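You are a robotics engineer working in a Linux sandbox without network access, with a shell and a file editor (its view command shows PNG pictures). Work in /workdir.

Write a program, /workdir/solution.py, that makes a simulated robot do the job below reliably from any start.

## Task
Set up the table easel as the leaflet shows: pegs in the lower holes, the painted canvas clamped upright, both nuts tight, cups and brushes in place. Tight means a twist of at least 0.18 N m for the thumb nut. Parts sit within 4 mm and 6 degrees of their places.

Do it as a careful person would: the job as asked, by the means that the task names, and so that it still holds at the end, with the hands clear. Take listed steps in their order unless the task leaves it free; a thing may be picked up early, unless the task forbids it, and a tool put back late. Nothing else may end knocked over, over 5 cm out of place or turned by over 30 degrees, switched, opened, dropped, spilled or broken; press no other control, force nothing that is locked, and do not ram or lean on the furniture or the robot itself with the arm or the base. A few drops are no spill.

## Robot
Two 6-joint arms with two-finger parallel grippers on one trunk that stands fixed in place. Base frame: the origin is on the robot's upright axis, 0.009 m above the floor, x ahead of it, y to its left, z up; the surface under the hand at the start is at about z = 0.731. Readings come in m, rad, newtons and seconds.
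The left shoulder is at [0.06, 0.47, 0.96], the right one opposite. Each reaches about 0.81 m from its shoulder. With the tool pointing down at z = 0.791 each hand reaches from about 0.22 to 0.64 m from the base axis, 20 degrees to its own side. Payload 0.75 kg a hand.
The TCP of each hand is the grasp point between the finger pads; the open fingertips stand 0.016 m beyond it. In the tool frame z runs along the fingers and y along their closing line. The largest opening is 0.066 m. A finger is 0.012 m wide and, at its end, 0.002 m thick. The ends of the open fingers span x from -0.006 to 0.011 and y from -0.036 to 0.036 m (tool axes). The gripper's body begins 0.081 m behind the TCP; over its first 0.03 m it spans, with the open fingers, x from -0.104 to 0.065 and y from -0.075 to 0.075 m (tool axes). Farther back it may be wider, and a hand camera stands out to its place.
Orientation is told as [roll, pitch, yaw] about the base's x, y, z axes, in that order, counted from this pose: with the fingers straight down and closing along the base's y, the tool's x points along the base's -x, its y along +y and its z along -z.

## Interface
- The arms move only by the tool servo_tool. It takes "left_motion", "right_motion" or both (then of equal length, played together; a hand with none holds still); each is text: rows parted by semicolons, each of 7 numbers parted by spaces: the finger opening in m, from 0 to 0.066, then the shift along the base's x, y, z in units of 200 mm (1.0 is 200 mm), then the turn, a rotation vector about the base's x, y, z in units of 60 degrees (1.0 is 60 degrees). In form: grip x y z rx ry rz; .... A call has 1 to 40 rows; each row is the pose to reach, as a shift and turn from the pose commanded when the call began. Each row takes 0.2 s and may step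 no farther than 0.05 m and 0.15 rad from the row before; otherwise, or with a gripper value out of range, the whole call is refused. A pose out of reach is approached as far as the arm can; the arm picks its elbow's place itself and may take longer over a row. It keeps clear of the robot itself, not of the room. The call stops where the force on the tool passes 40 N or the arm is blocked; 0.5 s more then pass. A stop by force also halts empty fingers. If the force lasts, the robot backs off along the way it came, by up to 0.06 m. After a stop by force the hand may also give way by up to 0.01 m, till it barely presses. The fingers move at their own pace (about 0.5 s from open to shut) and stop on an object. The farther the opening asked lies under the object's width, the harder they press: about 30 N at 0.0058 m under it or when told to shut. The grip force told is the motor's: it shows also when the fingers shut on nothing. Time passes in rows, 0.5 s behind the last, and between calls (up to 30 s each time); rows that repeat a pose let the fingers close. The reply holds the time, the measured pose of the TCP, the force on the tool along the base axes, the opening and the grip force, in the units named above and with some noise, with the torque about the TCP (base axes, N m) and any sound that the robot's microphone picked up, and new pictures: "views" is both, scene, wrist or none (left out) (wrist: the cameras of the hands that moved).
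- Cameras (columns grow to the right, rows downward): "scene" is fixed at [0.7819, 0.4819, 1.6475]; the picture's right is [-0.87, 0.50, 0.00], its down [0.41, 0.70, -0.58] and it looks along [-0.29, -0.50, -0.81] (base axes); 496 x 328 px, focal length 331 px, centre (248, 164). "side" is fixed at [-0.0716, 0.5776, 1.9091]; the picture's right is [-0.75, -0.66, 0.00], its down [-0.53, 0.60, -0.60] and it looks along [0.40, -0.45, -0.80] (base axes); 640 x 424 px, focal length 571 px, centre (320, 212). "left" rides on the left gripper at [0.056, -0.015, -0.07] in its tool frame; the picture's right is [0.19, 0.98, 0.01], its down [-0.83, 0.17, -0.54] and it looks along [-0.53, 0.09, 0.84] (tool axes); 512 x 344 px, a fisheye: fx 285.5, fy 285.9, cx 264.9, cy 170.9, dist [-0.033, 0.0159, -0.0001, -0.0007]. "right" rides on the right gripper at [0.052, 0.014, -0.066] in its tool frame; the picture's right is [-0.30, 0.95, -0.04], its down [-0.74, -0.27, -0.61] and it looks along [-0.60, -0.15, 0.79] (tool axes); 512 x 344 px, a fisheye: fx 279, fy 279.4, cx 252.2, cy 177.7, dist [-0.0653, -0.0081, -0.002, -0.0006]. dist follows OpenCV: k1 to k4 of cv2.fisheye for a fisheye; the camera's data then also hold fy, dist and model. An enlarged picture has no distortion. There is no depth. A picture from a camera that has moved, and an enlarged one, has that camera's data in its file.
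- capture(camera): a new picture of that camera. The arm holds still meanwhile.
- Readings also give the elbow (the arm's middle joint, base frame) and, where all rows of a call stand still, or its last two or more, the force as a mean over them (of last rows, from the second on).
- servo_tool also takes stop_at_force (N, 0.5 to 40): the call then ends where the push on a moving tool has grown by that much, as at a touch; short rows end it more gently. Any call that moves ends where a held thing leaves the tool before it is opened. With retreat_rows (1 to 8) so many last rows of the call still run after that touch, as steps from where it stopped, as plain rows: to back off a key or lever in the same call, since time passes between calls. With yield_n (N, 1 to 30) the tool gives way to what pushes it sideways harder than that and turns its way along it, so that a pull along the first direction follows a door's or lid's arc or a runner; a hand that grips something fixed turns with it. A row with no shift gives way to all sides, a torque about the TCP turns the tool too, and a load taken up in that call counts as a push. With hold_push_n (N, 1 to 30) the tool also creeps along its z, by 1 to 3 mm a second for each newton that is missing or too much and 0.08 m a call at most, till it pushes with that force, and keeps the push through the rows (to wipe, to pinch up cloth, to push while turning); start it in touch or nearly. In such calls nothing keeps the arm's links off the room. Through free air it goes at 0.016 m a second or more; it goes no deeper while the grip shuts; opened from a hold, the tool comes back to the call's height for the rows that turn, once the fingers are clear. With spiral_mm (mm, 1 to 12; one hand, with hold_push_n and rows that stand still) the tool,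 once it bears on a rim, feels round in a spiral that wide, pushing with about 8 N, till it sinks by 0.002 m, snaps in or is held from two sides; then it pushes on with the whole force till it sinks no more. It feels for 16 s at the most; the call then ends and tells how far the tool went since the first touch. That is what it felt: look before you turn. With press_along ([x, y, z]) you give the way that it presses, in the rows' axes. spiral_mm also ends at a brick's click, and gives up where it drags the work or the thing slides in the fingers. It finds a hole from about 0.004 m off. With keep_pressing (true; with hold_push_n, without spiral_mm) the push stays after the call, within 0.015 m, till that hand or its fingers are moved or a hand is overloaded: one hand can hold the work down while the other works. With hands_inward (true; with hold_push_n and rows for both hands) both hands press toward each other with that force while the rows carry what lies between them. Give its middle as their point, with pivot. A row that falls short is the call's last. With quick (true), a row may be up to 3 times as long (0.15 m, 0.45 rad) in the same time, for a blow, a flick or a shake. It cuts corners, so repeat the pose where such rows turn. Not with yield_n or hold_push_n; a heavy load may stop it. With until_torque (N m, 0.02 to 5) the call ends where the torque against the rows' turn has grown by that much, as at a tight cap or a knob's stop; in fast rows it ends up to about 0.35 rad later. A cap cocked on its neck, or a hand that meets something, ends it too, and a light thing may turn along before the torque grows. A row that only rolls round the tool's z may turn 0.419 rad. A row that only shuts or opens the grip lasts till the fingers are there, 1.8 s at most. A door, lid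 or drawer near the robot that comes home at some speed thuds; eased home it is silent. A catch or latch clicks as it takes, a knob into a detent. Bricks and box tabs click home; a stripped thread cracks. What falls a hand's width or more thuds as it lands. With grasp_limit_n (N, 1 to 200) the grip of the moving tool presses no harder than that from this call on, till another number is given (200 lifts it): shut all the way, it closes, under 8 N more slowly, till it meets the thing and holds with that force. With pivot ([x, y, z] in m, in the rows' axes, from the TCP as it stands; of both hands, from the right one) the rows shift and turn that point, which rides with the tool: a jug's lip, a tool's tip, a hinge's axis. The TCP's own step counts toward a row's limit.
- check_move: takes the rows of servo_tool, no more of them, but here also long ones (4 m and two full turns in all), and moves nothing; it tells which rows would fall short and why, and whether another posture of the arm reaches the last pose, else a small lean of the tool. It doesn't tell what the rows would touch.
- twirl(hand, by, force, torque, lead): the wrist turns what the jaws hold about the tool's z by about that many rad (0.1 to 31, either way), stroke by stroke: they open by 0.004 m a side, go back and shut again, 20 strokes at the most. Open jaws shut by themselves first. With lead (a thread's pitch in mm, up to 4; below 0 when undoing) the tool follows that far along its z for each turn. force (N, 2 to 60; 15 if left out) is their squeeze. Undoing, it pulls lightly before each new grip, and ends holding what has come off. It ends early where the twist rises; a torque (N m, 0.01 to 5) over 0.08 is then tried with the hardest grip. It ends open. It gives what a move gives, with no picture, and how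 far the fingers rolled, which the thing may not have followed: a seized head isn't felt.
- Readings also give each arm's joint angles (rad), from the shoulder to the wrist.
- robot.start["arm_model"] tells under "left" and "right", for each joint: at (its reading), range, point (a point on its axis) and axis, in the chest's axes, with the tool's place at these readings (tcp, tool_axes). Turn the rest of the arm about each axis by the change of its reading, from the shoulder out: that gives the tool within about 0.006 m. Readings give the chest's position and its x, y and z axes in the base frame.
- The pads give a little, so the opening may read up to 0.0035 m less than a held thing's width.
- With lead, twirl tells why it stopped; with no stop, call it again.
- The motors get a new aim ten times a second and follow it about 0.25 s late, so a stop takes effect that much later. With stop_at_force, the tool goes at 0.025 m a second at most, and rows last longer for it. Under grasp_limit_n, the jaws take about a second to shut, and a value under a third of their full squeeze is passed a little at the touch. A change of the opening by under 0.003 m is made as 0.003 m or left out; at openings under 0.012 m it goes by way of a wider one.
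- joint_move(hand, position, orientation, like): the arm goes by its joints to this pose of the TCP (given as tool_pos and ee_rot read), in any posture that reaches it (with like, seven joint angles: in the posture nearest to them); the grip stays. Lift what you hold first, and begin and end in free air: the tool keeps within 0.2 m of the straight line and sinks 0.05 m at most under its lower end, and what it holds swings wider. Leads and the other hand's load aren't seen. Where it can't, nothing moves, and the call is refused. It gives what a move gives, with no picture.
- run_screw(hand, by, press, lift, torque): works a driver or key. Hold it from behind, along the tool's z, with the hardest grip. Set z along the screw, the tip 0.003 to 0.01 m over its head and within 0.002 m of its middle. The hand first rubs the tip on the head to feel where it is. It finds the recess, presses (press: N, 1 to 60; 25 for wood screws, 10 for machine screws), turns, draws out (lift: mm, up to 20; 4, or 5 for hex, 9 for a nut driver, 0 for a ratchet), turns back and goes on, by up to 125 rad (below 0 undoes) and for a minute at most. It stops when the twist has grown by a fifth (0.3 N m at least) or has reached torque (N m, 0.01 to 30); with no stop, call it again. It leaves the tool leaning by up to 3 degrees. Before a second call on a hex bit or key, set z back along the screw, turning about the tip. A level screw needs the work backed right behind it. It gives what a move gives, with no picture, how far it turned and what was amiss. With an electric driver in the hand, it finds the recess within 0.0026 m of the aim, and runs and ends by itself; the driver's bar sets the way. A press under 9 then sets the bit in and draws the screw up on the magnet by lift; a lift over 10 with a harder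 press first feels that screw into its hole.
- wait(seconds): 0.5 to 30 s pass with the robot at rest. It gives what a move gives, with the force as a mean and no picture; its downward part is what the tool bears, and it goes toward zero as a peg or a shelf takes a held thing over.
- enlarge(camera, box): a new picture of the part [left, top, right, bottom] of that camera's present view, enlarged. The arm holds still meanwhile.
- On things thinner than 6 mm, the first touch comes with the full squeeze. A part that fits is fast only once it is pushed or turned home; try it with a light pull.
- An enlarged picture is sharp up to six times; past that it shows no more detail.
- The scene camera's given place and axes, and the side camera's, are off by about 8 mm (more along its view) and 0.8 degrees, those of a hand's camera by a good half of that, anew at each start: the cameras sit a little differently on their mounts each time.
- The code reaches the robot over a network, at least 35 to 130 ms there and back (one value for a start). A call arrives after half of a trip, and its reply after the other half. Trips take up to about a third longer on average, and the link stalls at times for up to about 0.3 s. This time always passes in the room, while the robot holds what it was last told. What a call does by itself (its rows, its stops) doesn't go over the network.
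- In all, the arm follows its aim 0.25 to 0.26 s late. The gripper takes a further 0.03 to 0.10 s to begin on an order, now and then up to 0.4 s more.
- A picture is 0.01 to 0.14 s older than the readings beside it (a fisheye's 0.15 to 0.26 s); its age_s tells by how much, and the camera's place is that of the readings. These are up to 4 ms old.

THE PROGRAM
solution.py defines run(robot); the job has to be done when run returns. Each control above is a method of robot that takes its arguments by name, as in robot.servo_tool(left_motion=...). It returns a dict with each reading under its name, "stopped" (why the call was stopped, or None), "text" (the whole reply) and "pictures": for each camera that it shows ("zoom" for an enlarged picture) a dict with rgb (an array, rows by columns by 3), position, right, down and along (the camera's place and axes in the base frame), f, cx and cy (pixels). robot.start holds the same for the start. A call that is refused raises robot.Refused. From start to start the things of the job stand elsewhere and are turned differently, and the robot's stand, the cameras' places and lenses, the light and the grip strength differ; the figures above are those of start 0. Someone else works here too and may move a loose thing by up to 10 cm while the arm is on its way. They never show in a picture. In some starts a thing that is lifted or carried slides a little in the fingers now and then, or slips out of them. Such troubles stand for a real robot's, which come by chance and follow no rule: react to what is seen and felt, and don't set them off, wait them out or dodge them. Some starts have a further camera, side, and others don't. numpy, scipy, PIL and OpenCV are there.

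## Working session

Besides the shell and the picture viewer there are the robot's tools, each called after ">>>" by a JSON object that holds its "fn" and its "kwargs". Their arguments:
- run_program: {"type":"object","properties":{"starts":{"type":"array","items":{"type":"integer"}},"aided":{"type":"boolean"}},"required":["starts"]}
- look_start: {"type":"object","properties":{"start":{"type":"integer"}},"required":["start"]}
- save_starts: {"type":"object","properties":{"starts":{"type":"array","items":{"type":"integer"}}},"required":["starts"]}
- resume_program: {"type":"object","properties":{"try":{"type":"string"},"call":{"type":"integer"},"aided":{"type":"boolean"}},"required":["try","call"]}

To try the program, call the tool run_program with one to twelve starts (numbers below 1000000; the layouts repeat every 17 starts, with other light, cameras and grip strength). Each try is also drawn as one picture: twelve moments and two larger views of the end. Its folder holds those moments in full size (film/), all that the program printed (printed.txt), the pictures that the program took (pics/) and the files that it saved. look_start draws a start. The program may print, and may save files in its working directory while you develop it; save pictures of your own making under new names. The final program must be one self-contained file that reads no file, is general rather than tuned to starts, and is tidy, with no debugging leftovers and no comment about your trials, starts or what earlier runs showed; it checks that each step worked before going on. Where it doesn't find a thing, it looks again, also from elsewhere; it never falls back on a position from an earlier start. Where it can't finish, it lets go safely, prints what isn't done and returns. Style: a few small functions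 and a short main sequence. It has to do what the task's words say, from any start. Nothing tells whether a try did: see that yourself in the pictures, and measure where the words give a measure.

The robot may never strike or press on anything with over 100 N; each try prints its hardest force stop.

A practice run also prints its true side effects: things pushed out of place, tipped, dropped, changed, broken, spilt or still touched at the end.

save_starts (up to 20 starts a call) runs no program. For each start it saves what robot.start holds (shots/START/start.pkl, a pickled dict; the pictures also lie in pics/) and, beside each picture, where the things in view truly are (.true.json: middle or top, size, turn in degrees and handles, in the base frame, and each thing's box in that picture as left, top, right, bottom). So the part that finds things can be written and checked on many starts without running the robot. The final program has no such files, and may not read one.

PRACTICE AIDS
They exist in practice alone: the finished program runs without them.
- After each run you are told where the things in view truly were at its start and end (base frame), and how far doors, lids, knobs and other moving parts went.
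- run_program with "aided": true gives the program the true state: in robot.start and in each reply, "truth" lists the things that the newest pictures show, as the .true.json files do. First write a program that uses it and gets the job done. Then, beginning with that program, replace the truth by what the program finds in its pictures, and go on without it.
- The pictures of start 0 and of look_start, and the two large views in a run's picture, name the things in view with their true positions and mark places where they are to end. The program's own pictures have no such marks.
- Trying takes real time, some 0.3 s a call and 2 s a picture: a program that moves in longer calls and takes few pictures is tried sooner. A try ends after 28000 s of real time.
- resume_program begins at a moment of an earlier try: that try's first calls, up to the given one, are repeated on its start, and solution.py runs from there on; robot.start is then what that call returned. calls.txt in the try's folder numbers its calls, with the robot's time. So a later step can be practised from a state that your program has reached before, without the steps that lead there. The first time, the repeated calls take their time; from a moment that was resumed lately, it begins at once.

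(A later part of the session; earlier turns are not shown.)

```bash
cd /workdir && cat src/a_geometry.py src/b_parts.py
```

```text
import contextlib
import functools

import cv2
import numpy as np
from scipy.linalg import block_diag
from scipy.optimize import least_squares
from scipy.spatial.distance import cdist
from scipy.spatial.transform import Rotation

MM = 0.001
DEG = np.pi / 180
X, Y, Z = np.eye(3)


# ---------------------------------------------------------------- poses

def turn(vector):
    """Rotation matrix of a rotation vector."""
    return cv2.Rodrigues(np.asarray(vector, float))[0]


def turn_of(matrix):
    """Rotation vector of a rotation matrix."""
    return Rotation.from_matrix(matrix[:3, :3]).as_rotvec()


def pose(place=(0, 0, 0), axes=None):
    result = np.eye(4)
    result[:3, 3] = place
    if axes is not None:
        result[:3, :3] = axes
    return result


def flat_pose(x, y, z, yaw=0.0):
    return pose((x, y, z), turn(Z * yaw))


def inverse(p):
    return pose(-p[:3, :3].T @ p[:3, 3], p[:3, :3].T)


def carry(p, points):
    """Points given in the frame p, told in the frame that p is given in."""
    return np.asarray(points, float) @ p[:3, :3].T + p[:3, 3]


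def shifted(p, shift):
    return pose(p[:3, 3] + shift, p[:3, :3])


def nudged(p, twist, about=None):
    """p turned by twist[3:] about a point (its origin if none), then shifted by twist[:3]."""
    about = p[:3, 3] if about is None else about
    r = turn(twist[3:])
    return pose(r @ (p[:3, 3] - about) + about + twist[:3], r @ p[:3, :3])


def squared(p):
    """p without the skew that rounding leaves in its axes."""
    return pose(p[:3, 3], turn(turn_of(p)))


def twist_to(start, end):
    return np.r_[end[:3, 3] - start[:3, 3], turn_of(end[:3, :3] @ start[:3, :3].T)]


def yaw_of(p):
    return np.arctan2(p[1, 0], p[0, 0])


def roll_pitch_yaw(axes):
    rest = turn(-Z * yaw_of(axes)) @ axes
    return np.arctan2([-rest[1, 2], -rest[2, 0], axes[1, 0]], [rest[1, 1], rest[0, 0], axes[0, 0]]).tolist()


def norm(v):
    return np.linalg.norm(v, axis=-1)


def unit(v):
    v = np.asarray(v, float)
    return v / (norm(v)[..., None] + 1e-12)


def wrapped(angle, period=2 * np.pi):
    return (angle + period / 2) % period - period / 2


# ---------------------------------------------------------------- shapes

class Shape:
    """A part as a camera sees it (points on its edges) and as boxes that fill it. Built in mm."""

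    def __init__(self):
        self.rows = np.zeros((0, 17))   # point, tangent, two face normals, radius, dark side, weight
        self.boxes = []                 # middle and half sizes of boxes that hold it
        self.cores = []                 # the same of boxes that it fills
        self.spots = np.zeros((0, 3))   # where it has a telling colour
        self.blunt = 0.4 * MM           # how far its edges may seem to lie from these
        self.tint = None                # how that colour departs from the mat's

    @property
    def middle(self):
        """The middle of its largest piece."""
        return max(self.boxes, key=lambda box: box[1].prod())[0][:3, 3]

    def edge(self, a, b, face, other=None, dark=(0, 0, 0), radius=0.0, gap=3.0):
        a, b = np.array(a, float), np.array(b, float)
        count = max(1, int(round(norm(b - a) / gap)))
        points = a + (b - a) * ((np.arange(count) + 0.5) / count)[:, None]
        rest = np.r_[unit(b - a), face, face if other is None else other, radius * MM, dark, 6 / (count + 5)]
        self.rows = np.vstack([self.rows, np.c_[points * MM, np.tile(rest, (count, 1))]])
        return self

    def solid(self, low, high, filled=1):
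        low, high = np.array([low, high], float) * MM
        self.boxes.append((pose((low + high) / 2), (high - low) / 2))
        self.cores.append((pose((low + high) / 2), (high - low) / 2 * filled))
        return self

    def join(self, other, at):
        rows = other.rows.copy()
        rows[:, :3] = carry(at, rows[:, :3])
        for column in (3, 6, 9, 13):
            rows[:, column:column + 3] = rows[:, column:column + 3] @ at[:3, :3].T
        self.rows = np.vstack([self.rows, rows])
        self.boxes += [(at @ middle, half) for middle, half in other.boxes]
        self.cores += [(at @ middle, half) for middle, half in other.cores]
        self.spots, self.tint = carry(at, other.spots), other.tint
        return self

    def coloured(self, tint, radii, *heights):
        angles = np.arange(6) * 60 * DEG
        self.spots = np.array([(*np.multiply(radii, (np.cos(a), np.sin(a))), z) for a in angles for z in heights]) * MM
        self.tint = tint
        return self

    def prism(self, section, x0, x1, gap=4.0):
        """Edges of a bar along x whose section runs counter-clockwise in (y, z)."""
        corners = np.c_[np.zeros(len(section)), section]
        ahead = np.roll(corners, -1, 0)
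        faces = np.cross(unit(ahead - corners), X)
        for a, b, face, before in zip(corners, ahead, faces, np.roll(faces, 1, 0)):
            self.edge(a + X * x0, a + X * x1, face, before, gap=gap * 1.5)
            self.edge(a + X * x0, b + X * x0, face, -X, gap=gap / 2)
            self.edge(a + X * x1, b + X * x1, face, X, gap=gap / 2)
        return self

    def block(self, low, high, gap=4.0):
        (x0, y0, z0), (x1, y1, z1) = low, high
        return self.prism([(y0, z0), (y1, z0), (y1, z1), (y0, z1)], x0, x1, gap).solid(low, high)

    def slot(self, x, y, z, length, width, face=Z, dark=True):
        """A rectangle in a level face: the rim of a hole, unless it isn't dark inside."""
        corners = np.array([(-1, -1, 0), (1, -1, 0), (1, 1, 0), (-1, 1, 0)]) * (length / 2, width / 2, 0)
        for a, b in zip(corners, np.roll(corners, -1, 0)):
            self.edge(a + (x, y, z), b + (x, y, z), face, dark=-unit(a + b) * dark, gap=1.5)
        return self

    def ring(self, centre, radius, face=Z, wall=False, dark=False, count=20):
        """A circle in a face: the rim of a hole, or with wall that of a cylinder's end."""
        u = unit(np.cross(face, (0.3, 0.5, 0.8)))
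        v = np.cross(face, u)
        for angle in np.arange(count) * 2 * np.pi / count:
            out = u * np.cos(angle) + v * np.sin(angle)
            point, tangent = np.array(centre) + out * radius, np.cross(face, out) * 0.1
            self.edge(point - tangent, point + tangent, face, out if wall else face, -out * dark)
        return self

    def rod(self, z0, z1, radius, gap=2.0):
        """A cylinder along z, with both its flanks."""
        for side in (radius, -radius):
            self.edge((0, 0, z0 + 1.5), (0, 0, z1 - 1.5), Z, radius=side, gap=gap)
        return self.solid((-radius, -radius, z0), (radius, radius, z1), (0.7, 0.7, 1))

    def outline(self, eye):
        """Edge points that face an eye (in the part's frame): point, tangent, dark side, weight."""
        point, tangent, face, other, radius, dark, weight = np.split(self.rows, [3, 6, 9, 12, 13, 16], 1)
        sight = unit(eye - point)
        point = point + radius * unit(np.cross(tangent, sight))
        less, more = np.sort([(face * sight).sum(1), (other * sight).sum(1)], 0)
        keep = ((less > 0.15) | (less * more < 0) | (radius[:, 0] != 0)) & (norm(np.cross(tangent, sight)) > 0.2)
        return point[keep], tangent[keep], dark[keep], weight[keep, 0]

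    def hides(self, eye, points, grow=-0.3 * MM):
        """Which points (in the part's frame) lie behind the part, seen from the eye."""
        hidden = np.zeros(len(points), bool)
        for middle, half in self.cores:
            start = carry(inverse(middle), eye)
            sight = (points - eye) @ middle[:3, :3] + 1e-12
            a, b = (-half - grow - start) / sight, (half + grow - start) / sight
            enter, leave = np.minimum(a, b).max(1), np.maximum(a, b).min(1)
            hidden |= (enter < leave) & (enter < 1) & (leave > 0)
        return hidden


# ---------------------------------------------------------------- pictures

class View:
    """A picture, its lens and the pose of its camera."""

    def __init__(self, picture):
        self.rgb = np.ascontiguousarray(picture["rgb"])
        u, _, v = np.linalg.svd(np.array([picture["right"], picture["down"], picture["along"]]).T)
        self.pose = pose(picture["position"], u @ v)
        self.focus = np.array([picture["f"], picture.get("fy", picture["f"])])
        self.centre = np.array([picture["cx"], picture["cy"]]) - 0.5
        self.dist = np.array(picture["dist"]) if picture.get("model") == "fisheye" else None
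        self.size = np.array(self.rgb.shape[1::-1])
        self.free = np.ones(self.rgb.shape[:2], np.uint8)
        self.cast = np.zeros(2)                             # the mat's colour in this picture
        self.doubt = np.diag([0.25, 0.25, 4]) * MM ** 2     # of the camera's place, in its own axes

    def bend(self, angle):
        return angle * (1 + np.polyval(np.r_[self.dist[::-1], 0], angle ** 2))

    def pixels(self, points):
        local = (np.asarray(points) - self.pose[:3, 3]) @ self.pose[:3, :3]
        if self.dist is None:
            flat = local[..., :2] / np.maximum(local[..., 2:], 1e-6)
        else:
            off = norm(local[..., :2]) + 1e-12
            angle = np.arctan2(off, local[..., 2])
            flat = local[..., :2] * (np.where(angle < 1.2, self.bend(angle), 9) / off)[..., None]
        return flat * self.focus + self.centre

    def rays(self, pixels):
        flat = (np.asarray(pixels, float) - self.centre) / self.focus
        off = norm(flat) + 1e-12
        if self.dist is None:
            angle = np.arctan(off)
        else:
            table = np.linspace(0, 1.3, 600)
            angle = np.interp(off, self.bend(table), table)
        local = np.concatenate([flat * (np.sin(angle) / off)[..., None], np.cos(angle)[..., None]], -1)
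        return local @ self.pose[:3, :3].T

    def blurred(self, sigma):
        return blur(self, round(3 * np.log2(max(sigma / 0.7, 1))))

    def shows(self, pixels):
        return sample(self.free, pixels, cv2.INTER_NEAREST, cv2.BORDER_CONSTANT) > 0


@functools.lru_cache(24)
def blur(view, grade):
    return cv2.GaussianBlur(np.float32(view.rgb), (0, 0), 0.7 * 2 ** (grade / 3))


def sample(image, pixels, how=cv2.INTER_LINEAR, border=cv2.BORDER_REPLICATE):
    """The image's values at an array of (column, row) places."""
    flat = np.clip(pixels, -1e4, 1e4).reshape(-1, 2).astype(np.float32)
    count = len(flat)
    grid = np.resize(flat, (count // 1024 + 1, 1024, 2)) if count else np.zeros((1, 1, 2), np.float32)
    values = cv2.remap(image, grid, None, how, borderMode=border)
    return values.reshape((-1,) + image.shape[2:])[:count].reshape(pixels.shape[:-1] + image.shape[2:])


# ---------------------------------------------------------------- the kit (mm)
# A part's frame: x along the easel toward its brush end, y toward its back, z up from the part's foot.

FEET, PLATE, SOCKET_FLOOR, SOCKET_HEIGHT = 1.3, 20.2, 2.6, 38
SOCKETS = [pose(np.array([x, -5.6, PLATE]) * MM, turn(-X * 10 * DEG)) for x in (-60, 60)]
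CUP_PLACES = [(-122, -35), (-122, 35)]
BRUSH_PLACES = {"yellow brush": (126, -46), "green brush": (126, 0), "blue brush": (126, 46)}
CUP_DEPTH, BRUSH_DEPTH = 13, 14
PEG_HOLES, SHOULDER, STUD_TIP, CANVAS_EDGE = (59, 99), 212.2, 235, 74.8
LIP_ENDS = np.array([(-81, -19.5, 20.8), (81, -19.5, 20.8)]) * MM
THREAD = 5.5 * MM               # a nut's way from where it is set on to the head rail


def base_shape():
    shape = Shape().block((-148, -75, 0), (148, 75, PLATE), gap=5)
    socket = Shape().prism([(-16.8, -3), (16.8, 3), (16.8, SOCKET_HEIGHT), (-16.8, SOCKET_HEIGHT)], -18.85, 18.85, 3)
    socket.solid((-18.85, -16.8, 0), (18.85, 16.8, SOCKET_HEIGHT)).slot(0, 0, SOCKET_HEIGHT, 18.2, 14.1)
    for place in SOCKETS:
        shape.join(socket, place)
    for place in CUP_PLACES:
        shape.ring((*place, PLATE), 17.0, dark=True, count=40)
    for place in BRUSH_PLACES.values():
        shape.ring((*place, PLATE), 5.9, dark=True)
    return shape


def upright_shape():
    shape = Shape().block((-8.9, -6.9, 2), (8.9, 6.9, 204.5), 3).rod(SHOULDER, STUD_TIP, 3, gap=1.5)
    shape.solid((-6.6, -4.5, 204.5), (6.6, 4.5, SHOULDER))
    shape.slot(0, 0, SHOULDER, 13.2, 9, dark=False).ring((0, 0, STUD_TIP), 2, wall=True, count=10)
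    for height in PEG_HOLES:
        for side in (1, -1):
            shape.ring((0, 6.9 * side, height), 2.9, Y * side, dark=True)
    return shape


def rail_shape(section, solids, holes_at):
    shape = Shape().prism(section, -87.8, 87.8, 3)
    for y0, y1, z0, z1 in solids:
        shape.solid((-87.8, y0, z0), (87.8, y1, z1))
    for x in (-60, 60):
        shape.slot(x, holes_at, solids[0][2], 19.6, 15.6, -Z).slot(x, holes_at, solids[0][3], 19.6, 15.6)
    return shape


def head_rail_shape():
    shape = Shape().block((-77.9, -10.9, 0), (77.9, 10.9, 11.9), 3)
    for x in (-60, 60):
        shape.ring((x, 0, 0), 4.45, -Z, dark=True).ring((x, 0, 11.9), 4.45, dark=True)
    return shape


def peg_shape():
    shape = Shape().rod(0, 16, 3, gap=1).rod(16, 34, 7, gap=1).coloured((0.55, 0.02), 3, 21, 28)
    return shape.ring((0, 0, 0), 2.5, -Z, True, count=10).ring((0, 0, 16), 7, -Z, True).ring((0, 0, 34), 5.5, Z, True)


def nut_shape():
    corners = [(13.5 * np.cos(angle), 13.5 * np.sin(angle)) for angle in np.arange(12) * 30 * DEG]
    shape = Shape().join(Shape().prism(corners, 4, 15, 4), pose(axes=turn(-Y * 90 * DEG)))
    shape.coloured((0.08, 0.45), 8, 14).ring((0, 0, 0), 3.3, -Z, dark=True)
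    return shape.ring((0, 0, 15), 3.3, dark=True).solid((-13.3, -13.3, 0), (13.3, 13.3, 15), (0.7, 0.7, 1))


def cup_shape():
    shape = Shape().rod(0, 38, 16.8).ring((0, 0, 0.7), 16.3, -Z, True, count=40)
    shape.ring((0, 0, 1.3), 15.7, count=40).blunt = 0.8 * MM
    shape.cores = [(flat_pose(0, 0, 19 * MM, angle) @ pose(X * 15.9 * MM), np.array([0.5, 4.5, 19]) * MM)
                   for angle in np.arange(12) * 30 * DEG]
    return shape.ring((0, 0, 38), 17.4, Z, True, count=40).coloured((-0.15, -0.23), 9, 35)


def brush_shape(height, radius, tint):
    shape = Shape().rod(0, height - 36, 6).rod(height - 29, height - 13, radius).ring((0, 0, 0.5), 5.5, -Z, True)
    shape.ring((0, 0, height - 36), 6, -Z, True).ring((0, 0, height), radius + 0.6, Z, True)
    shape.coloured(tint, 1, *range(21, height - 36, 14))
    return shape.solid((-radius, -radius, height - 36), (radius, radius, height), (0.7, 0.7, 1))


def holders_shape():
    """The square holders that are fixed on the project mat: x away from the robot, z up from its face."""
    shape = Shape()
    for x, ys, half in ((125, (100, -40), (15, 17)), (35, (-210, -275, -340), (14, 14)), (-135, (-200, -255), (11, 11))):
        for y in ys:
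            shape.block((*np.subtract((x, y), half), 0), (*np.add((x, y), half), 12), 6)
    return shape


BASE, HOLDERS = base_shape(), holders_shape()
MAT = holders_shape().block((-170, -400, -6), (170, 400, 0), 8).block((121, -358, 0), (149, -192, 12), 10)
SHAPES = {
    "upright": upright_shape(),
    "cross rail": rail_shape([(-14, 0), (14, 0), (14, 13.9), (-14, 13.9)], [(-14, 14, 0, 13.9)], 0),
    "ledge": rail_shape([(-24, 0), (24, 0), (24, 13.9), (-14, 13.9), (-14, 20.8), (-24, 20.8)],
                        [(-24, 24, 0, 13.9), (-24, -14, 0, 20.8)], 10),
    "clamp": rail_shape([(-22.4, 0), (-16.4, 0), (-16.4, 6), (16.5, 6), (16.5, 0), (22.4, 0), (22.4, 19.9), (-22.4, 19.9)],
                        [(-22.4, 22.4, 6, 19.9), (-22.4, -16.4, 0, 8), (16.5, 22.4, 0, 8)], 6.5),
    "head rail": head_rail_shape(),
    "peg": peg_shape(),
    "canvas": Shape().block((-CANVAS_EDGE, -6, 0), (CANVAS_EDGE, 6, 100), 3).coloured((-0.12, -0.17), (60, 0), 98),
    "nut": nut_shape(),
    "cup": cup_shape(),
    "yellow brush": brush_shape(101, 5, (0.14, 0.55)),
    "green brush": brush_shape(111, 6.5, (-0.5, 0.25)),
    "blue brush": brush_shape(121, 8, (-0.36, -0.52)),
}
```

```bash
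cd /workdir && cat src/c_arm.py src/d_vision.py
```

```text
# ---------------------------------------------------------------- arms

TOOL_DOWN = np.diag([-1.0, 1.0, -1.0])
UPPER_ARM, FOREARM, HAND = np.array([0.0596, 0.0, 0.3]), 0.3, 0.1997
LOWEST = np.array([-2.6, -1.6, 0.4, -2.95, 0.22, -2.97])
HIGHEST = np.array([2.6, 1.17, 2.9, 2.95, 2.1, 2.97])
STIFFNESS = np.array([60, 265, 227, 78, 60, 20])       # of the joints, in N m per rad
WIDE_OPEN = 0.066
FREE_SIGHT = turn(-Y * 17 * DEG)        # the middle of what a hand camera sees past its fingers


def hinge(axis, angles, place=(0, 0, 0)):
    """Poses at one place, turned about the y (1) or z (2) axis by each of the angles."""
    poses = np.tile(pose(place), np.shape(angles) + (1, 1))
    a, b = (axis + 1) % 3, (axis + 2) % 3
    poses[..., a, a] = poses[..., b, b] = np.cos(angles)
    poses[..., b, a] = np.sin(angles)
    poses[..., a, b] = -np.sin(angles)
    return poses


def links(joints, shoulder):
    """Poses of the forearm, the wrist's two links and the tool."""
    q = np.moveaxis(np.asarray(joints), -1, 0)
    forearm = hinge(2, q[0], shoulder) @ hinge(1, q[1]) @ hinge(1, q[2], UPPER_ARM)
    fork = forearm @ hinge(2, q[3], Z * FOREARM)
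    wrist = fork @ hinge(1, q[4])
    return forearm, fork, wrist, wrist @ hinge(2, q[5], Z * HAND)


def joints_for(tools, shoulder):
    """Joints that give these tool poses, with the elbow up and the wrist bent forward."""
    wrist = tools[..., :3, 3] - HAND * tools[..., :3, 2] - shoulder
    upper, crank = norm(UPPER_ARM), np.arctan2(UPPER_ARM[0], UPPER_ARM[2])
    bend = np.arccos(np.clip((norm(wrist) ** 2 - upper ** 2 - FOREARM ** 2) / (2 * upper * FOREARM), -1, 1))
    waist = np.arctan2(wrist[..., 1], wrist[..., 0])
    lean = (np.arctan2(norm(wrist[..., :2]), wrist[..., 2]) - crank
            - np.arctan2(FOREARM * np.sin(bend), upper + FOREARM * np.cos(bend)))
    rest = hinge(1, -lean - bend - crank) @ hinge(2, -waist) @ tools
    return np.stack([waist, lean, bend + crank, np.arctan2(rest[..., 1, 2], rest[..., 0, 2]),
                     np.arccos(np.clip(rest[..., 2, 2], -1, 1)),
                     np.arctan2(rest[..., 2, 1], -rest[..., 2, 0])], -1)


def leeway(joints):
    """How far (rad) the joint nearest to a limit is from it."""
    return np.minimum(joints - LOWEST, HIGHEST - joints).min(-1)


def mechanics(joints):
    """The tool's twist for a turn of each joint, and gravity's torque (N m) on each."""
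    forearm, fork, _, tool = links(joints + np.vstack([np.zeros(6), np.eye(6) * 1e-5]), np.zeros(3))
    height = 0.9 * forearm[:, 2, 3] + 0.95 * fork[:, 2, 3] + 0.35 * tool[:, 2, 3]
    spin = (tool[1:, :3, :3] @ tool[0, :3, :3].T)[:, (2, 0, 1), (1, 2, 0)]
    return np.c_[tool[1:, :3, 3] - tool[0, :3, 3], spin].T / 1e-5, 9.81 * (height[1:] - height[0]) / 1e-5


class Lag:
    """How far each motor's aim lies from its joint, through sag and friction. It is learnt as the arm moves."""

    def __init__(self):
        # mrad for each joint: sag by load, friction, friction by load, and a rest that drifts
        self.values = np.ravel([(0, 2.5, 2.5, 15, 9, 0), (2.5, 7, 2.5, 3.5, 3, 3), (0, 1, 0.8, 0, 0, 0), [0] * 6]) / 1000
        self.doubt = np.diag(np.ravel([(0, 0.5, 0.8, 6, 6, 0), (1, 3, 2, 1, 1, 1), (0, 0.3, 0.6, 0, 0, 0), [1] * 6]) ** 2) / 1e6

    def terms(self, joints, way):
        load = mechanics(joints)[1]
        return np.hstack([np.diag(term) for term in (load, way, way * abs(load), np.ones(6))])

    def __call__(self, joints, way):
        return self.terms(joints, way) @ self.values

    def learn(self, joints, way, seen, moved):
        """Take in the lag seen after the joints have moved by so much through free air."""
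        scatter = np.linalg.solve(mechanics(joints)[0], np.diag(np.repeat([0.0008, 0.002], 3)))
        noise = scatter @ scatter.T + np.diag(np.where(moved * way > 0.003, 0.001, 0.03) ** 2)
        self.doubt[18:, 18:] += np.eye(6) * 1e-6 * min(norm(moved), 1)
        terms = self.terms(joints, way)
        gain = np.linalg.solve(terms @ self.doubt @ terms.T + noise, terms @ self.doubt).T
        self.values += gain @ np.clip(seen - terms @ self.values, -0.015, 0.015)
        self.doubt -= gain @ terms @ self.doubt


class Arm:
    """One arm. Its joints and poses are the true ones: the readings, corrected by calibrate()."""

    def __init__(self, robot, name, reply):
        self.robot, self.name, self.reply = robot, name, reply
        self.side = 1 if name == "left" else -1
        self.told_shoulder = np.add(robot.start["chest position"], robot.start["arm_model"][name]["point"][1])
        self.lens = View(robot.start["pictures"][name])
        self.told_mount = inverse(self.told_tool()) @ self.lens.pose
        self.correct(np.zeros(15))
        self.lag, self.way, self.push = Lag(), np.zeros(6), np.zeros(6)
        self.aim, self.sure = self.told_joints(), False
        self.opening, self.casts = WIDE_OPEN, []

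    def correct(self, errors):
        """Take over the offsets of the joints (6), the shoulder (3) and the camera (6)."""
        self.offsets = errors[:6]
        self.shoulder = self.told_shoulder + errors[6:9]
        self.mount = nudged(self.told_mount, errors[9:])

    def reading(self, what):
        return np.array(self.reply[f"{self.name}_{what}"])

    def told_tool(self):
        return pose(self.reading("tool_pos"), Rotation.from_euler("xyz", self.reading("ee_rot")).as_matrix() @ TOOL_DOWN)

    def told_joints(self):
        return joints_for(self.told_tool(), self.told_shoulder)

    @property
    def joints(self):
        return self.told_joints() + self.offsets

    @property
    def pose(self):
        return self.tool_at(self.joints)

    def tool_at(self, joints):
        return links(joints, self.shoulder)[-1]

    def camera_for(self, told_joints):
        return self.tool_at(told_joints + self.offsets) @ self.mount

    def solve(self, tools):
        return joints_for(np.asarray(tools), self.shoulder)

    def send(self, aims, **options):
        """Play motor aims as rows. Tells whether they ran to their end."""
        tools = links(np.array([self.aim, *aims]), self.told_shoulder)[-1]
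        rows = [np.r_[self.opening, twist_to(tools[0], tool) / np.repeat([0.2, np.pi / 3], 3)] for tool in tools[1:]]
        text = "; ".join(" ".join(f"{value:.6f}" for value in row) for row in rows)
        self.reply.update(self.robot.servo_tool(**{f"{self.name}_motion": text}, **options))
        self.aim = aims[-1]
        ended = not self.reply["stopped"] and norm(tools[-1][:3, 3] - self.reading("tool_pos")) < 0.06
        if not ended:
            self.way, self.push = np.zeros((2, 6))
            self.aim, self.sure = self.aim_for(self.joints), False
        return ended

    def hop(self, aim):
        """Set the motors' aims outright. This scatters less than rows do, but is for small steps in free air."""
        tool = links(aim, self.told_shoulder)[-1]
        try:
            self.reply.update(self.robot.joint_move(
                hand=self.name, position=tool[:3, 3].tolist(), like=self.reading("joint angles").tolist(),
                orientation=roll_pitch_yaw(tool[:3, :3] @ TOOL_DOWN)))
            self.aim, self.sure = aim, True
        except self.robot.Refused:
            self.send([aim])

    def aim_for(self, joints):
        return joints - self.offsets + self.lag(joints, self.way) + self.push @ mechanics(joints)[0] / STIFFNESS

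    def bear(self, force, point):
        """From the next move on, push with this force at this point."""
        self.push = np.r_[force, np.cross(point - self.pose[:3, 3], force)]

    def relax(self):
        """Stop pressing on whatever the hand touches."""
        self.way, self.push = np.zeros((2, 6))
        self.follow([self.joints])

    def aims_along(self, path):
        """Motor aims that lead the joints along a path in spite of sag and friction."""
        held, aims = self.joints, []
        for joints in path:
            moves = abs(joints - held) > 0.0012
            self.way = np.where(moves, np.sign(joints - held), self.way)
            held = np.where(moves, joints, held)
            aims.append(self.aim_for(joints))
        return aims

    def in_rows(self, start, goals, step):
        """Joint values from start through the goals, no farther apart than step (m) at the tool."""
        rows = []
        for goal in goals:
            tools = self.tool_at(np.linspace(start, goal, 21))
            shift = norm(np.diff(tools[:, :3, 3], axis=0)).max()
            swing = np.sqrt((np.diff(tools[:, :3, :3], axis=0) ** 2).sum((1, 2)).max() / 2)
            count = int(20 * max(shift / step, swing / min(3.2 * step + 0.04, 0.145))) + 1
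            rows += list(np.linspace(start, goal, count + 1)[1:])
            start = goal
        return rows

    def follow(self, path, step=0.04, rows=20, **options):
        """Move through a list of joint values."""
        if not self.sure:
            self.hop(self.aim_for(self.joints))
        aims = self.aims_along(self.in_rows(self.joints, path, step))
        aims = self.in_rows(self.aim, aims, 0.049)
        return all(self.send(aims[first:first + rows], **options) for first in range(0, len(aims), rows))

    def learn(self, before):
        self.lag.learn(self.joints, self.way, self.aim - self.told_joints(), self.joints - before)

    def travel(self, path, step=0.04):
        """Move through free air, slowing down at the end."""
        before, goal = [self.joints, *path][-2:]
        near = [goal + (before - goal) * min(rest / abs(before - goal).max(), 1) for rest in (0.05, 0.012)]
        done = self.follow([*path[:-1], *near, goal], step)
        if done:
            self.learn(before)
        return done

    def line(self, goal, step=0.01):
        """Joint values along a straight way from the tool's present pose."""
        start = self.pose
        twist = twist_to(start, goal)
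        count = int(max(norm(twist[:3]), 0.2 * norm(twist[3:])) / step) + 1
        return self.solve([nudged(start, twist * (k + 1) / count) for k in range(count)])

    def slide(self, goal, step=0.01):
        return self.follow(self.line(goal), step)

    def settle(self, goal, direction, tip, within, tries=8):
        """Come up to the goal along a direction until a point of the tool is that near to its line."""
        joints = self.solve(goal)
        back = self.solve(shifted(goal, -direction * 0.004)) - joints
        back += np.sign(back) * np.maximum(0.006 - abs(back), 0)
        for _ in range(tries):
            miss = carry(self.pose, tip) - carry(goal, tip)
            if norm(np.cross(miss, direction)) < within and abs(miss @ direction) < 2 * MM:
                return True
            self.follow([joints + back])
            before, self.way = self.joints, -np.sign(back)
            self.hop(self.aim_for(joints))
            self.learn(before)
        return False

    def grip(self, opening, **options):
        self.opening = opening
        self.send([self.aim] * 2, **options)

    def picture(self, box=None):
        """A picture from the hand camera, or an enlarged part of one, with the camera's true pose."""
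        self.reply.update(self.robot.wait(seconds=0.5))
        if box is None:
            view = View(self.robot.capture(camera=self.name)["pictures"][self.name])
        else:
            view = View(self.robot.enlarge(camera=self.name, box=[int(v) for v in box])["pictures"]["zoom"])
        view.arm, view.opening = self, float(self.reading("width"))
        view.told_joints = joints_for(view.pose @ inverse(self.told_mount), self.told_shoulder)
        view.pose = self.camera_for(view.told_joints)
        mask_fingers(view, self.mount)
        return view


# ---------------------------------------------------------------- seeing

ON_TABLE = [0.005, 0.005, 1e-5, 1e-5, 1e-5, 0.03]
FINGER_SECTIONS = [(16, -6.5, 9.5, 0, 1.5), (-26, -22, 21, 2.5, 20), (-36, -27, 30, 3.5, 24), (-48, -28, 29, 4.5, 26),
                   (-66, -22, 22, 6, 27)]       # z, least and greatest x, least and greatest y from the pad


def mask_fingers(view, mount):
    """Mark the hand's own fingers and the picture's dark rim as showing nothing."""
    tool = view.pose @ inverse(mount)
    for side in (1, -1):
        rings = [np.array([(x, side * (y + view.opening / 2 / MM), z + 1.5) for x in (x0 - 1.5, x1 + 1.5) for y in (y0 - 1.5, y1 + 1.5)])
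                 for z, x0, x1, y0, y1 in FINGER_SECTIONS]
        for near, far in zip(rings, rings[1:]):
            pixels = view.pixels(carry(tool, np.linspace(near, far, 6).reshape(-1, 3) * MM))
            cv2.fillConvexPoly(view.free, cv2.convexHull(np.clip(pixels, -3e4, 3e4).astype(np.int32)), 0)
    view.free[:3] = view.free[-3:] = view.free[:, :3] = view.free[:, -3:] = 0
    if view.dist is not None:
        off = norm(np.dstack(np.meshgrid(*map(np.arange, view.size))) - view.centre)
        view.free[off > 0.88 * view.focus[0]] = 0


def seen_edges(view, shape, at, covers=()):
    """The shape's edge points that a view shows, in the shape's frame: point, tangent, dark side, weight."""
    eye = view.pose[:3, 3]
    edges = shape.outline(carry(inverse(at), eye))
    world = carry(at, edges[0])
    keep = view.shows(view.pixels(world))
    for cover, where, grow in [(shape, at, -0.3 * MM), *((s, p, 1.5 * MM) for s, p in covers)]:
        keep[keep] = ~cover.hides(carry(inverse(where), eye), carry(inverse(where), world[keep]), grow)
    return [column[keep] for column in edges]


def match_edges(view, shape, at, reach, covers):
    """For each edge point the nearest strong edge across it: point, pixel, normal, weight, clearness, px per m."""
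    point, tangent, dark, weight = seen_edges(view, shape, at, covers)
    pixel = view.pixels(carry(at, point))
    along = unit(view.pixels(carry(at, point + tangent * 1e-4)) - pixel)
    normal = along[:, ::-1] * (-1, 1)
    darker = np.sign(((view.pixels(carry(at, point + dark * 1e-4)) - pixel) * normal).sum(1))
    scale = view.focus[0] / np.median(norm(carry(at, point) - view.pose[:3, 3])) if len(point) else 1.0
    span = max(reach * scale, 3.0)
    step = span / 10
    across = np.arange(-11, 12) * step
    line = pixel[:, None] + across[:, None] * normal[:, None]
    image = view.blurred(0.7 * step)
    tones = sum(sample(image, line + k * max(1.5, step) * along[:, None]) for k in (-1, 0, 1)) / 3
    slope = (tones[:, 2:] - tones[:, :-2]) / (2 * min(step, 1)) / (tones.mean((1, 2), keepdims=True) + 12)
    strength = norm(slope) * np.where(darker[:, None] * slope.sum(2) > 0, 0.1, 1)
    peak = np.zeros(strength.shape, bool)
    peak[:, 1:-1] = (strength[:, 1:-1] >= strength[:, :-2]) & (strength[:, 1:-1] >= strength[:, 2:])
    best = np.clip((np.sqrt(strength) * peak * np.exp(-(across[1:-1] / span) ** 2)).argmax(1), 1, 19)
    each = np.arange(len(best))
    before, top, after = strength[each, best - 1], strength[each, best], strength[each, best + 1]
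    offset = across[best + 1] + step * np.clip((before - after) / (2 * (before - 2 * top + after) - 1e-9), -1, 1)
    clear = np.minimum(top / 0.05, 1) ** 2 * peak[each, best]
    return point, pixel + offset[:, None] * normal, normal, weight, clear, scale


class Fit:
    """A shape's pose fitted to the edges in some views, and how well they bear it out.

    spread gives how far it may lie from the guess (3 shifts, 3 turns) in the axes of frame.
    With a slack of 1 each camera may shift as far as its place is in doubt."""

    def __init__(self, views, shape, guess, spread, frame=None, covers=(), reach=8 * MM, slack=1e-6):
        self.frame, self.blunt = squared(guess if frame is None else frame), shape.blunt
        in_frame = squared(inverse(self.frame) @ guess)
        prior = np.linalg.inv(block_diag(np.diag(spread) ** 2, *(slack * view.doubt for view in views)))
        self.values, self.pose = np.zeros(len(prior)), guess
        for span in reach * np.array([1, 1, 0.7, 0.5, 0.35, 0.25, 0.15]):
            matches = [match_edges(view, shape, self.seen_by(view, k), span, covers) for k, view in enumerate(views)]
            for _ in range(3):
                parts = [self.errors(view, k, matches[k], span) for k, view in enumerate(views)]
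                miss, slope, weight, close = map(np.concatenate, zip(*parts))
                knowledge = slope.T @ (slope * weight[:, None])
                self.values -= np.linalg.solve(knowledge + prior, slope.T @ (weight * miss) + prior @ self.values)
                self.pose = self.frame @ nudged(np.eye(4), self.values[:6]) @ in_frame
        self.knowledge, self.count = knowledge[:6, :6], len(close)
        self.support = close.sum() / (self.count + 8)
        shares = np.concatenate([match[3] for match in matches])
        self.merit = close @ shares / (shares.sum() + 2)        # like support, but short edges count as much as long ones

    def seen_by(self, view, index):
        return shifted(self.pose, view.pose[:3, :3] @ self.values[6 + 3 * index:9 + 3 * index])

    def errors(self, view, index, match, span):
        point, pixel, normal, weight, clear, scale = match
        world = carry(self.seen_by(view, index), point)
        here = view.pixels(world + np.vstack([np.zeros(3), np.eye(3) * 1e-5])[:, None])
        miss = ((here[0] - pixel) * normal).sum(1)
        by_shift = ((here[1:] - here[0]) * normal).sum(2).T / 1e-5
        slope = np.zeros((len(point), len(self.values)))
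        slope[:, :3] = by_shift @ self.frame[:3, :3]
        slope[:, 3:6] = np.cross(carry(inverse(self.frame), world), slope[:, :3])
        slope[:, 6 + 3 * index:9 + 3 * index] = by_shift @ view.pose[:3, :3]
        noise = max(0.3 * span * scale, 0.5)
        close = (abs(miss) < max(0.8, self.blunt * scale)) * np.minimum(3 * clear, 1)
        return miss, slope, weight * clear / (1 + (miss / noise) ** 2) ** 2 / (2 * noise) ** 2, close


def chroma(tones):
    """Colours apart from their brightness: how much redder than green, and how much greener than blue."""
    return -np.diff(np.log(tones + 12))


def likeness(colour, tint):
    """From 0 to 1: how far colours depart from the mat's in the way that the tint does."""
    along, across = colour @ tint, colour @ (tint[1], -tint[0])
    return np.clip((along - 0.6 * abs(across)) / np.dot(tint, tint), 0, 1)


def storey(points):
    return np.round(points[:, 2] / 0.007) * 0.007


class Grid:
    """A level raster over the table on which the evidence of several views is gathered."""

    def __init__(self, views, low, high, step):
        self.views, self.step, self.levels = views, step, {}
        self.places = np.stack(np.meshgrid(*(np.arange(a, b, step) for a, b in zip(low, high)), indexing="ij"), -1)

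    def evidence(self, height):
        """At a height: level edges (cosine and sine of twice their normal's angle), plumb edges and colour."""
        if height not in self.levels:
            points = np.insert(self.places, 2, height, 2)
            total = np.zeros(points.shape[:2] + (6,), np.float32)
            for view in self.views:
                cells = 8 * np.argwhere(view.shows(view.pixels(points[::8, ::8])))
                if len(cells):
                    area = tuple(slice(max(a - 8, 0), b + 8) for a, b in zip(cells.min(0), cells.max(0)))
                    total[area] += self.from_above(view, points[area])
            self.levels[height] = total[..., :5] / (total[..., 5:] + 0.3)
        return self.levels[height]

    def from_above(self, view, points):
        pixels, sight = view.pixels(points), points - view.pose[:3, 3]
        shown = cv2.erode(view.shows(pixels).astype(np.uint8), np.ones((3, 3)))
        scale = view.focus[0] / np.median(norm(sight))
        flat = cv2.GaussianBlur(sample(view.blurred(0.5 * self.step * scale), pixels), (0, 0), 0.7)
        slope = (cv2.Sobel(flat, -1, 0, 1) + 1j * cv2.Sobel(flat, -1, 1, 0)) / (8 * flat.mean(2, keepdims=True) + 100)
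        square = (slope ** 2).sum(2)
        edge = square / (abs(square) + 0.05 ** 2)
        plumb = -(edge * np.exp(-2j * np.arctan2(sight[..., 1], sight[..., 0]))).real
        return np.dstack([edge.real, edge.imag, plumb, chroma(flat) - view.cast, shown]) * shown[..., None]

    def mean_round(self, terms, yaw):
        """For each place the mean of some fields over spots round it. A term is (field, spots, weights)."""
        total = 0
        for field, spots, weights in terms:
            cells = np.round(spots[:, :2] @ turn(-Z * yaw)[:2, :2] / self.step).astype(int)
            kernel = np.zeros(2 * abs(cells).max(0) + 1, np.float32)
            np.add.at(kernel, tuple((cells + abs(cells).max(0)).T), weights(yaw))
            total = total + cv2.filter2D(np.float32(field), -1, kernel, borderType=cv2.BORDER_CONSTANT)
        return total / sum(len(spots) for _, spots, _ in terms)

    def edge_terms(self, shape, floor):
        point, tangent = shape.outline(Z * 9)[:2]
        level = (abs(tangent[:, 2]) < 0.3) & ~shape.hides(Z * 9, point)
        plumb = shape.rows[abs(shape.rows[:, 5]) > 0.99, :3]
        if len(plumb) > 4 * level.sum():
            field = np.mean([self.evidence(floor + height)[..., 2] for height in np.unique(storey(plumb))[3::4]], 0)
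            return [(field, plumb, lambda yaw: 1)]
        terms = []
        for height in np.unique(storey(point[level])):
            here = level & (storey(point) == height)
            angle = np.arctan2(tangent[here, 1], tangent[here, 0])
            if here.sum() > 0.15 * level.sum():
                terms += [(self.evidence(floor + height)[..., k], point[here], lambda yaw, a=angle, f=wave: -2 * f(2 * (a + yaw)))
                          for k, wave in enumerate((np.cos, np.sin))]
        return terms

    def match(self, shape, floor, yaws):
        """For each place how well the evidence bears out that the shape stands there, and at which yaw."""
        edges, spots = self.edge_terms(shape, floor), shape.spots
        colours = [(likeness(self.evidence(floor + height)[..., 3:], shape.tint), spots[storey(spots) == height], lambda yaw: 1)
                   for height in np.unique(storey(spots))]
        best, best_yaw = np.zeros((2,) + self.places.shape[:2])
        for yaw in yaws:
            score = (self.mean_round(edges, yaw) + 0.1) * (self.mean_round(colours, yaw) if colours else 1)
            best, best_yaw = np.maximum(best, score), np.where(score > best, yaw, best_yaw)
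        return best, best_yaw

    def peaks(self, scores, count, apart):
        """The cells of the highest scores that lie apart."""
        scores, found = scores.copy(), []
        for _ in range(count):
            found.append(np.unravel_index(scores.argmax(), scores.shape))
            scores[norm(self.places - self.places[found[-1]]) < apart] = -9
        return found


def search_base(view, middle, span, yaws):
    """The best fit of the base in one view, whose camera need not be calibrated yet."""
    grid = Grid([view], middle[:2] - span - 0.17, middle[:2] + span + 0.17, 3.5 * MM)
    near = abs(grid.places - middle[:2]).max(2) < span
    guesses = []
    for floor in middle[2] + np.array([-0.024, -0.012, 0, 0.012, 0.024]):
        scores, best_yaws = grid.match(BASE, floor, yaws)
        cell = grid.peaks(scores * near, 1, 0)[0]
        guesses.append((scores[cell], flat_pose(*grid.places[cell], floor, best_yaws[cell])))
    guesses = [guess for _, guess in sorted(guesses, key=lambda g: -g[0])[:2]]
    if np.ptp(yaws) > np.pi:
        guesses += [guess @ flat_pose(0, 0, 0, np.pi) for guess in guesses]
    fits = [Fit([view], BASE, guess, [0.02] * 3 + [0.06] * 3, reach=9 * MM) for guess in guesses]
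    fits = [Fit([view], BASE, fit.pose, [0.02] * 3 + [0.06] * 3, reach=5 * MM) for fit in fits]
    return max(fits, key=lambda fit: fit.support)


def search_mat(views, middle):
    """The best fit of the mat, on which the given point lies."""
    grid = Grid(views, middle[:2] - (0.35, 0.7), middle[:2] + (0.35, 0.7), 3 * MM)
    near = (abs(grid.places - middle[:2]) < (0.11, 0.25)).all(2)
    fits = []
    for shape in (HOLDERS, MAT):
        scores, yaws = grid.match(shape, middle[2], np.arange(-20, 20, 0.5) * DEG)
        fits += [Fit(views, MAT, flat_pose(*grid.places[cell], middle[2], yaws[cell]), ON_TABLE)
                 for cell in grid.peaks(scores * near, 4, 0.015)]
    return max(fits, key=lambda fit: fit.merit)


def calibrate(arms, sightings, base):
    """Fit both arms' errors and the base's pose to (view, base seen from its camera, knowledge)."""
    expected = np.r_[[0.02] * 3, [0.035] * 3, [0.008] * 3, [0.004] * 3, [0.008] * 3]
    scatter = np.diag(np.repeat([0.15 * MM, 0.0008], 3) ** 2)
    weights = [np.linalg.cholesky(np.linalg.inv(np.linalg.inv(knowledge + np.eye(6)) + scatter)).T
               for _, _, knowledge in sightings]

    def misses(values):
        for arm, errors in zip(arms, values[6:].reshape(2, 15)):
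            arm.correct(errors * expected)
        where = nudged(base, values[:6] * 0.01)
        seen = [weight @ twist_to(np.eye(4), inverse(where) @ view.arm.camera_for(view.told_joints) @ from_camera)
                for (view, from_camera, _), weight in zip(sightings, weights)]
        return np.r_[np.ravel(seen), values[6:], where[:2, 2] / 0.002]

    values = least_squares(misses, np.zeros(36), loss="soft_l1", f_scale=2.0).x
    misses(values)
    return nudged(base, values[:6] * 0.01)
```

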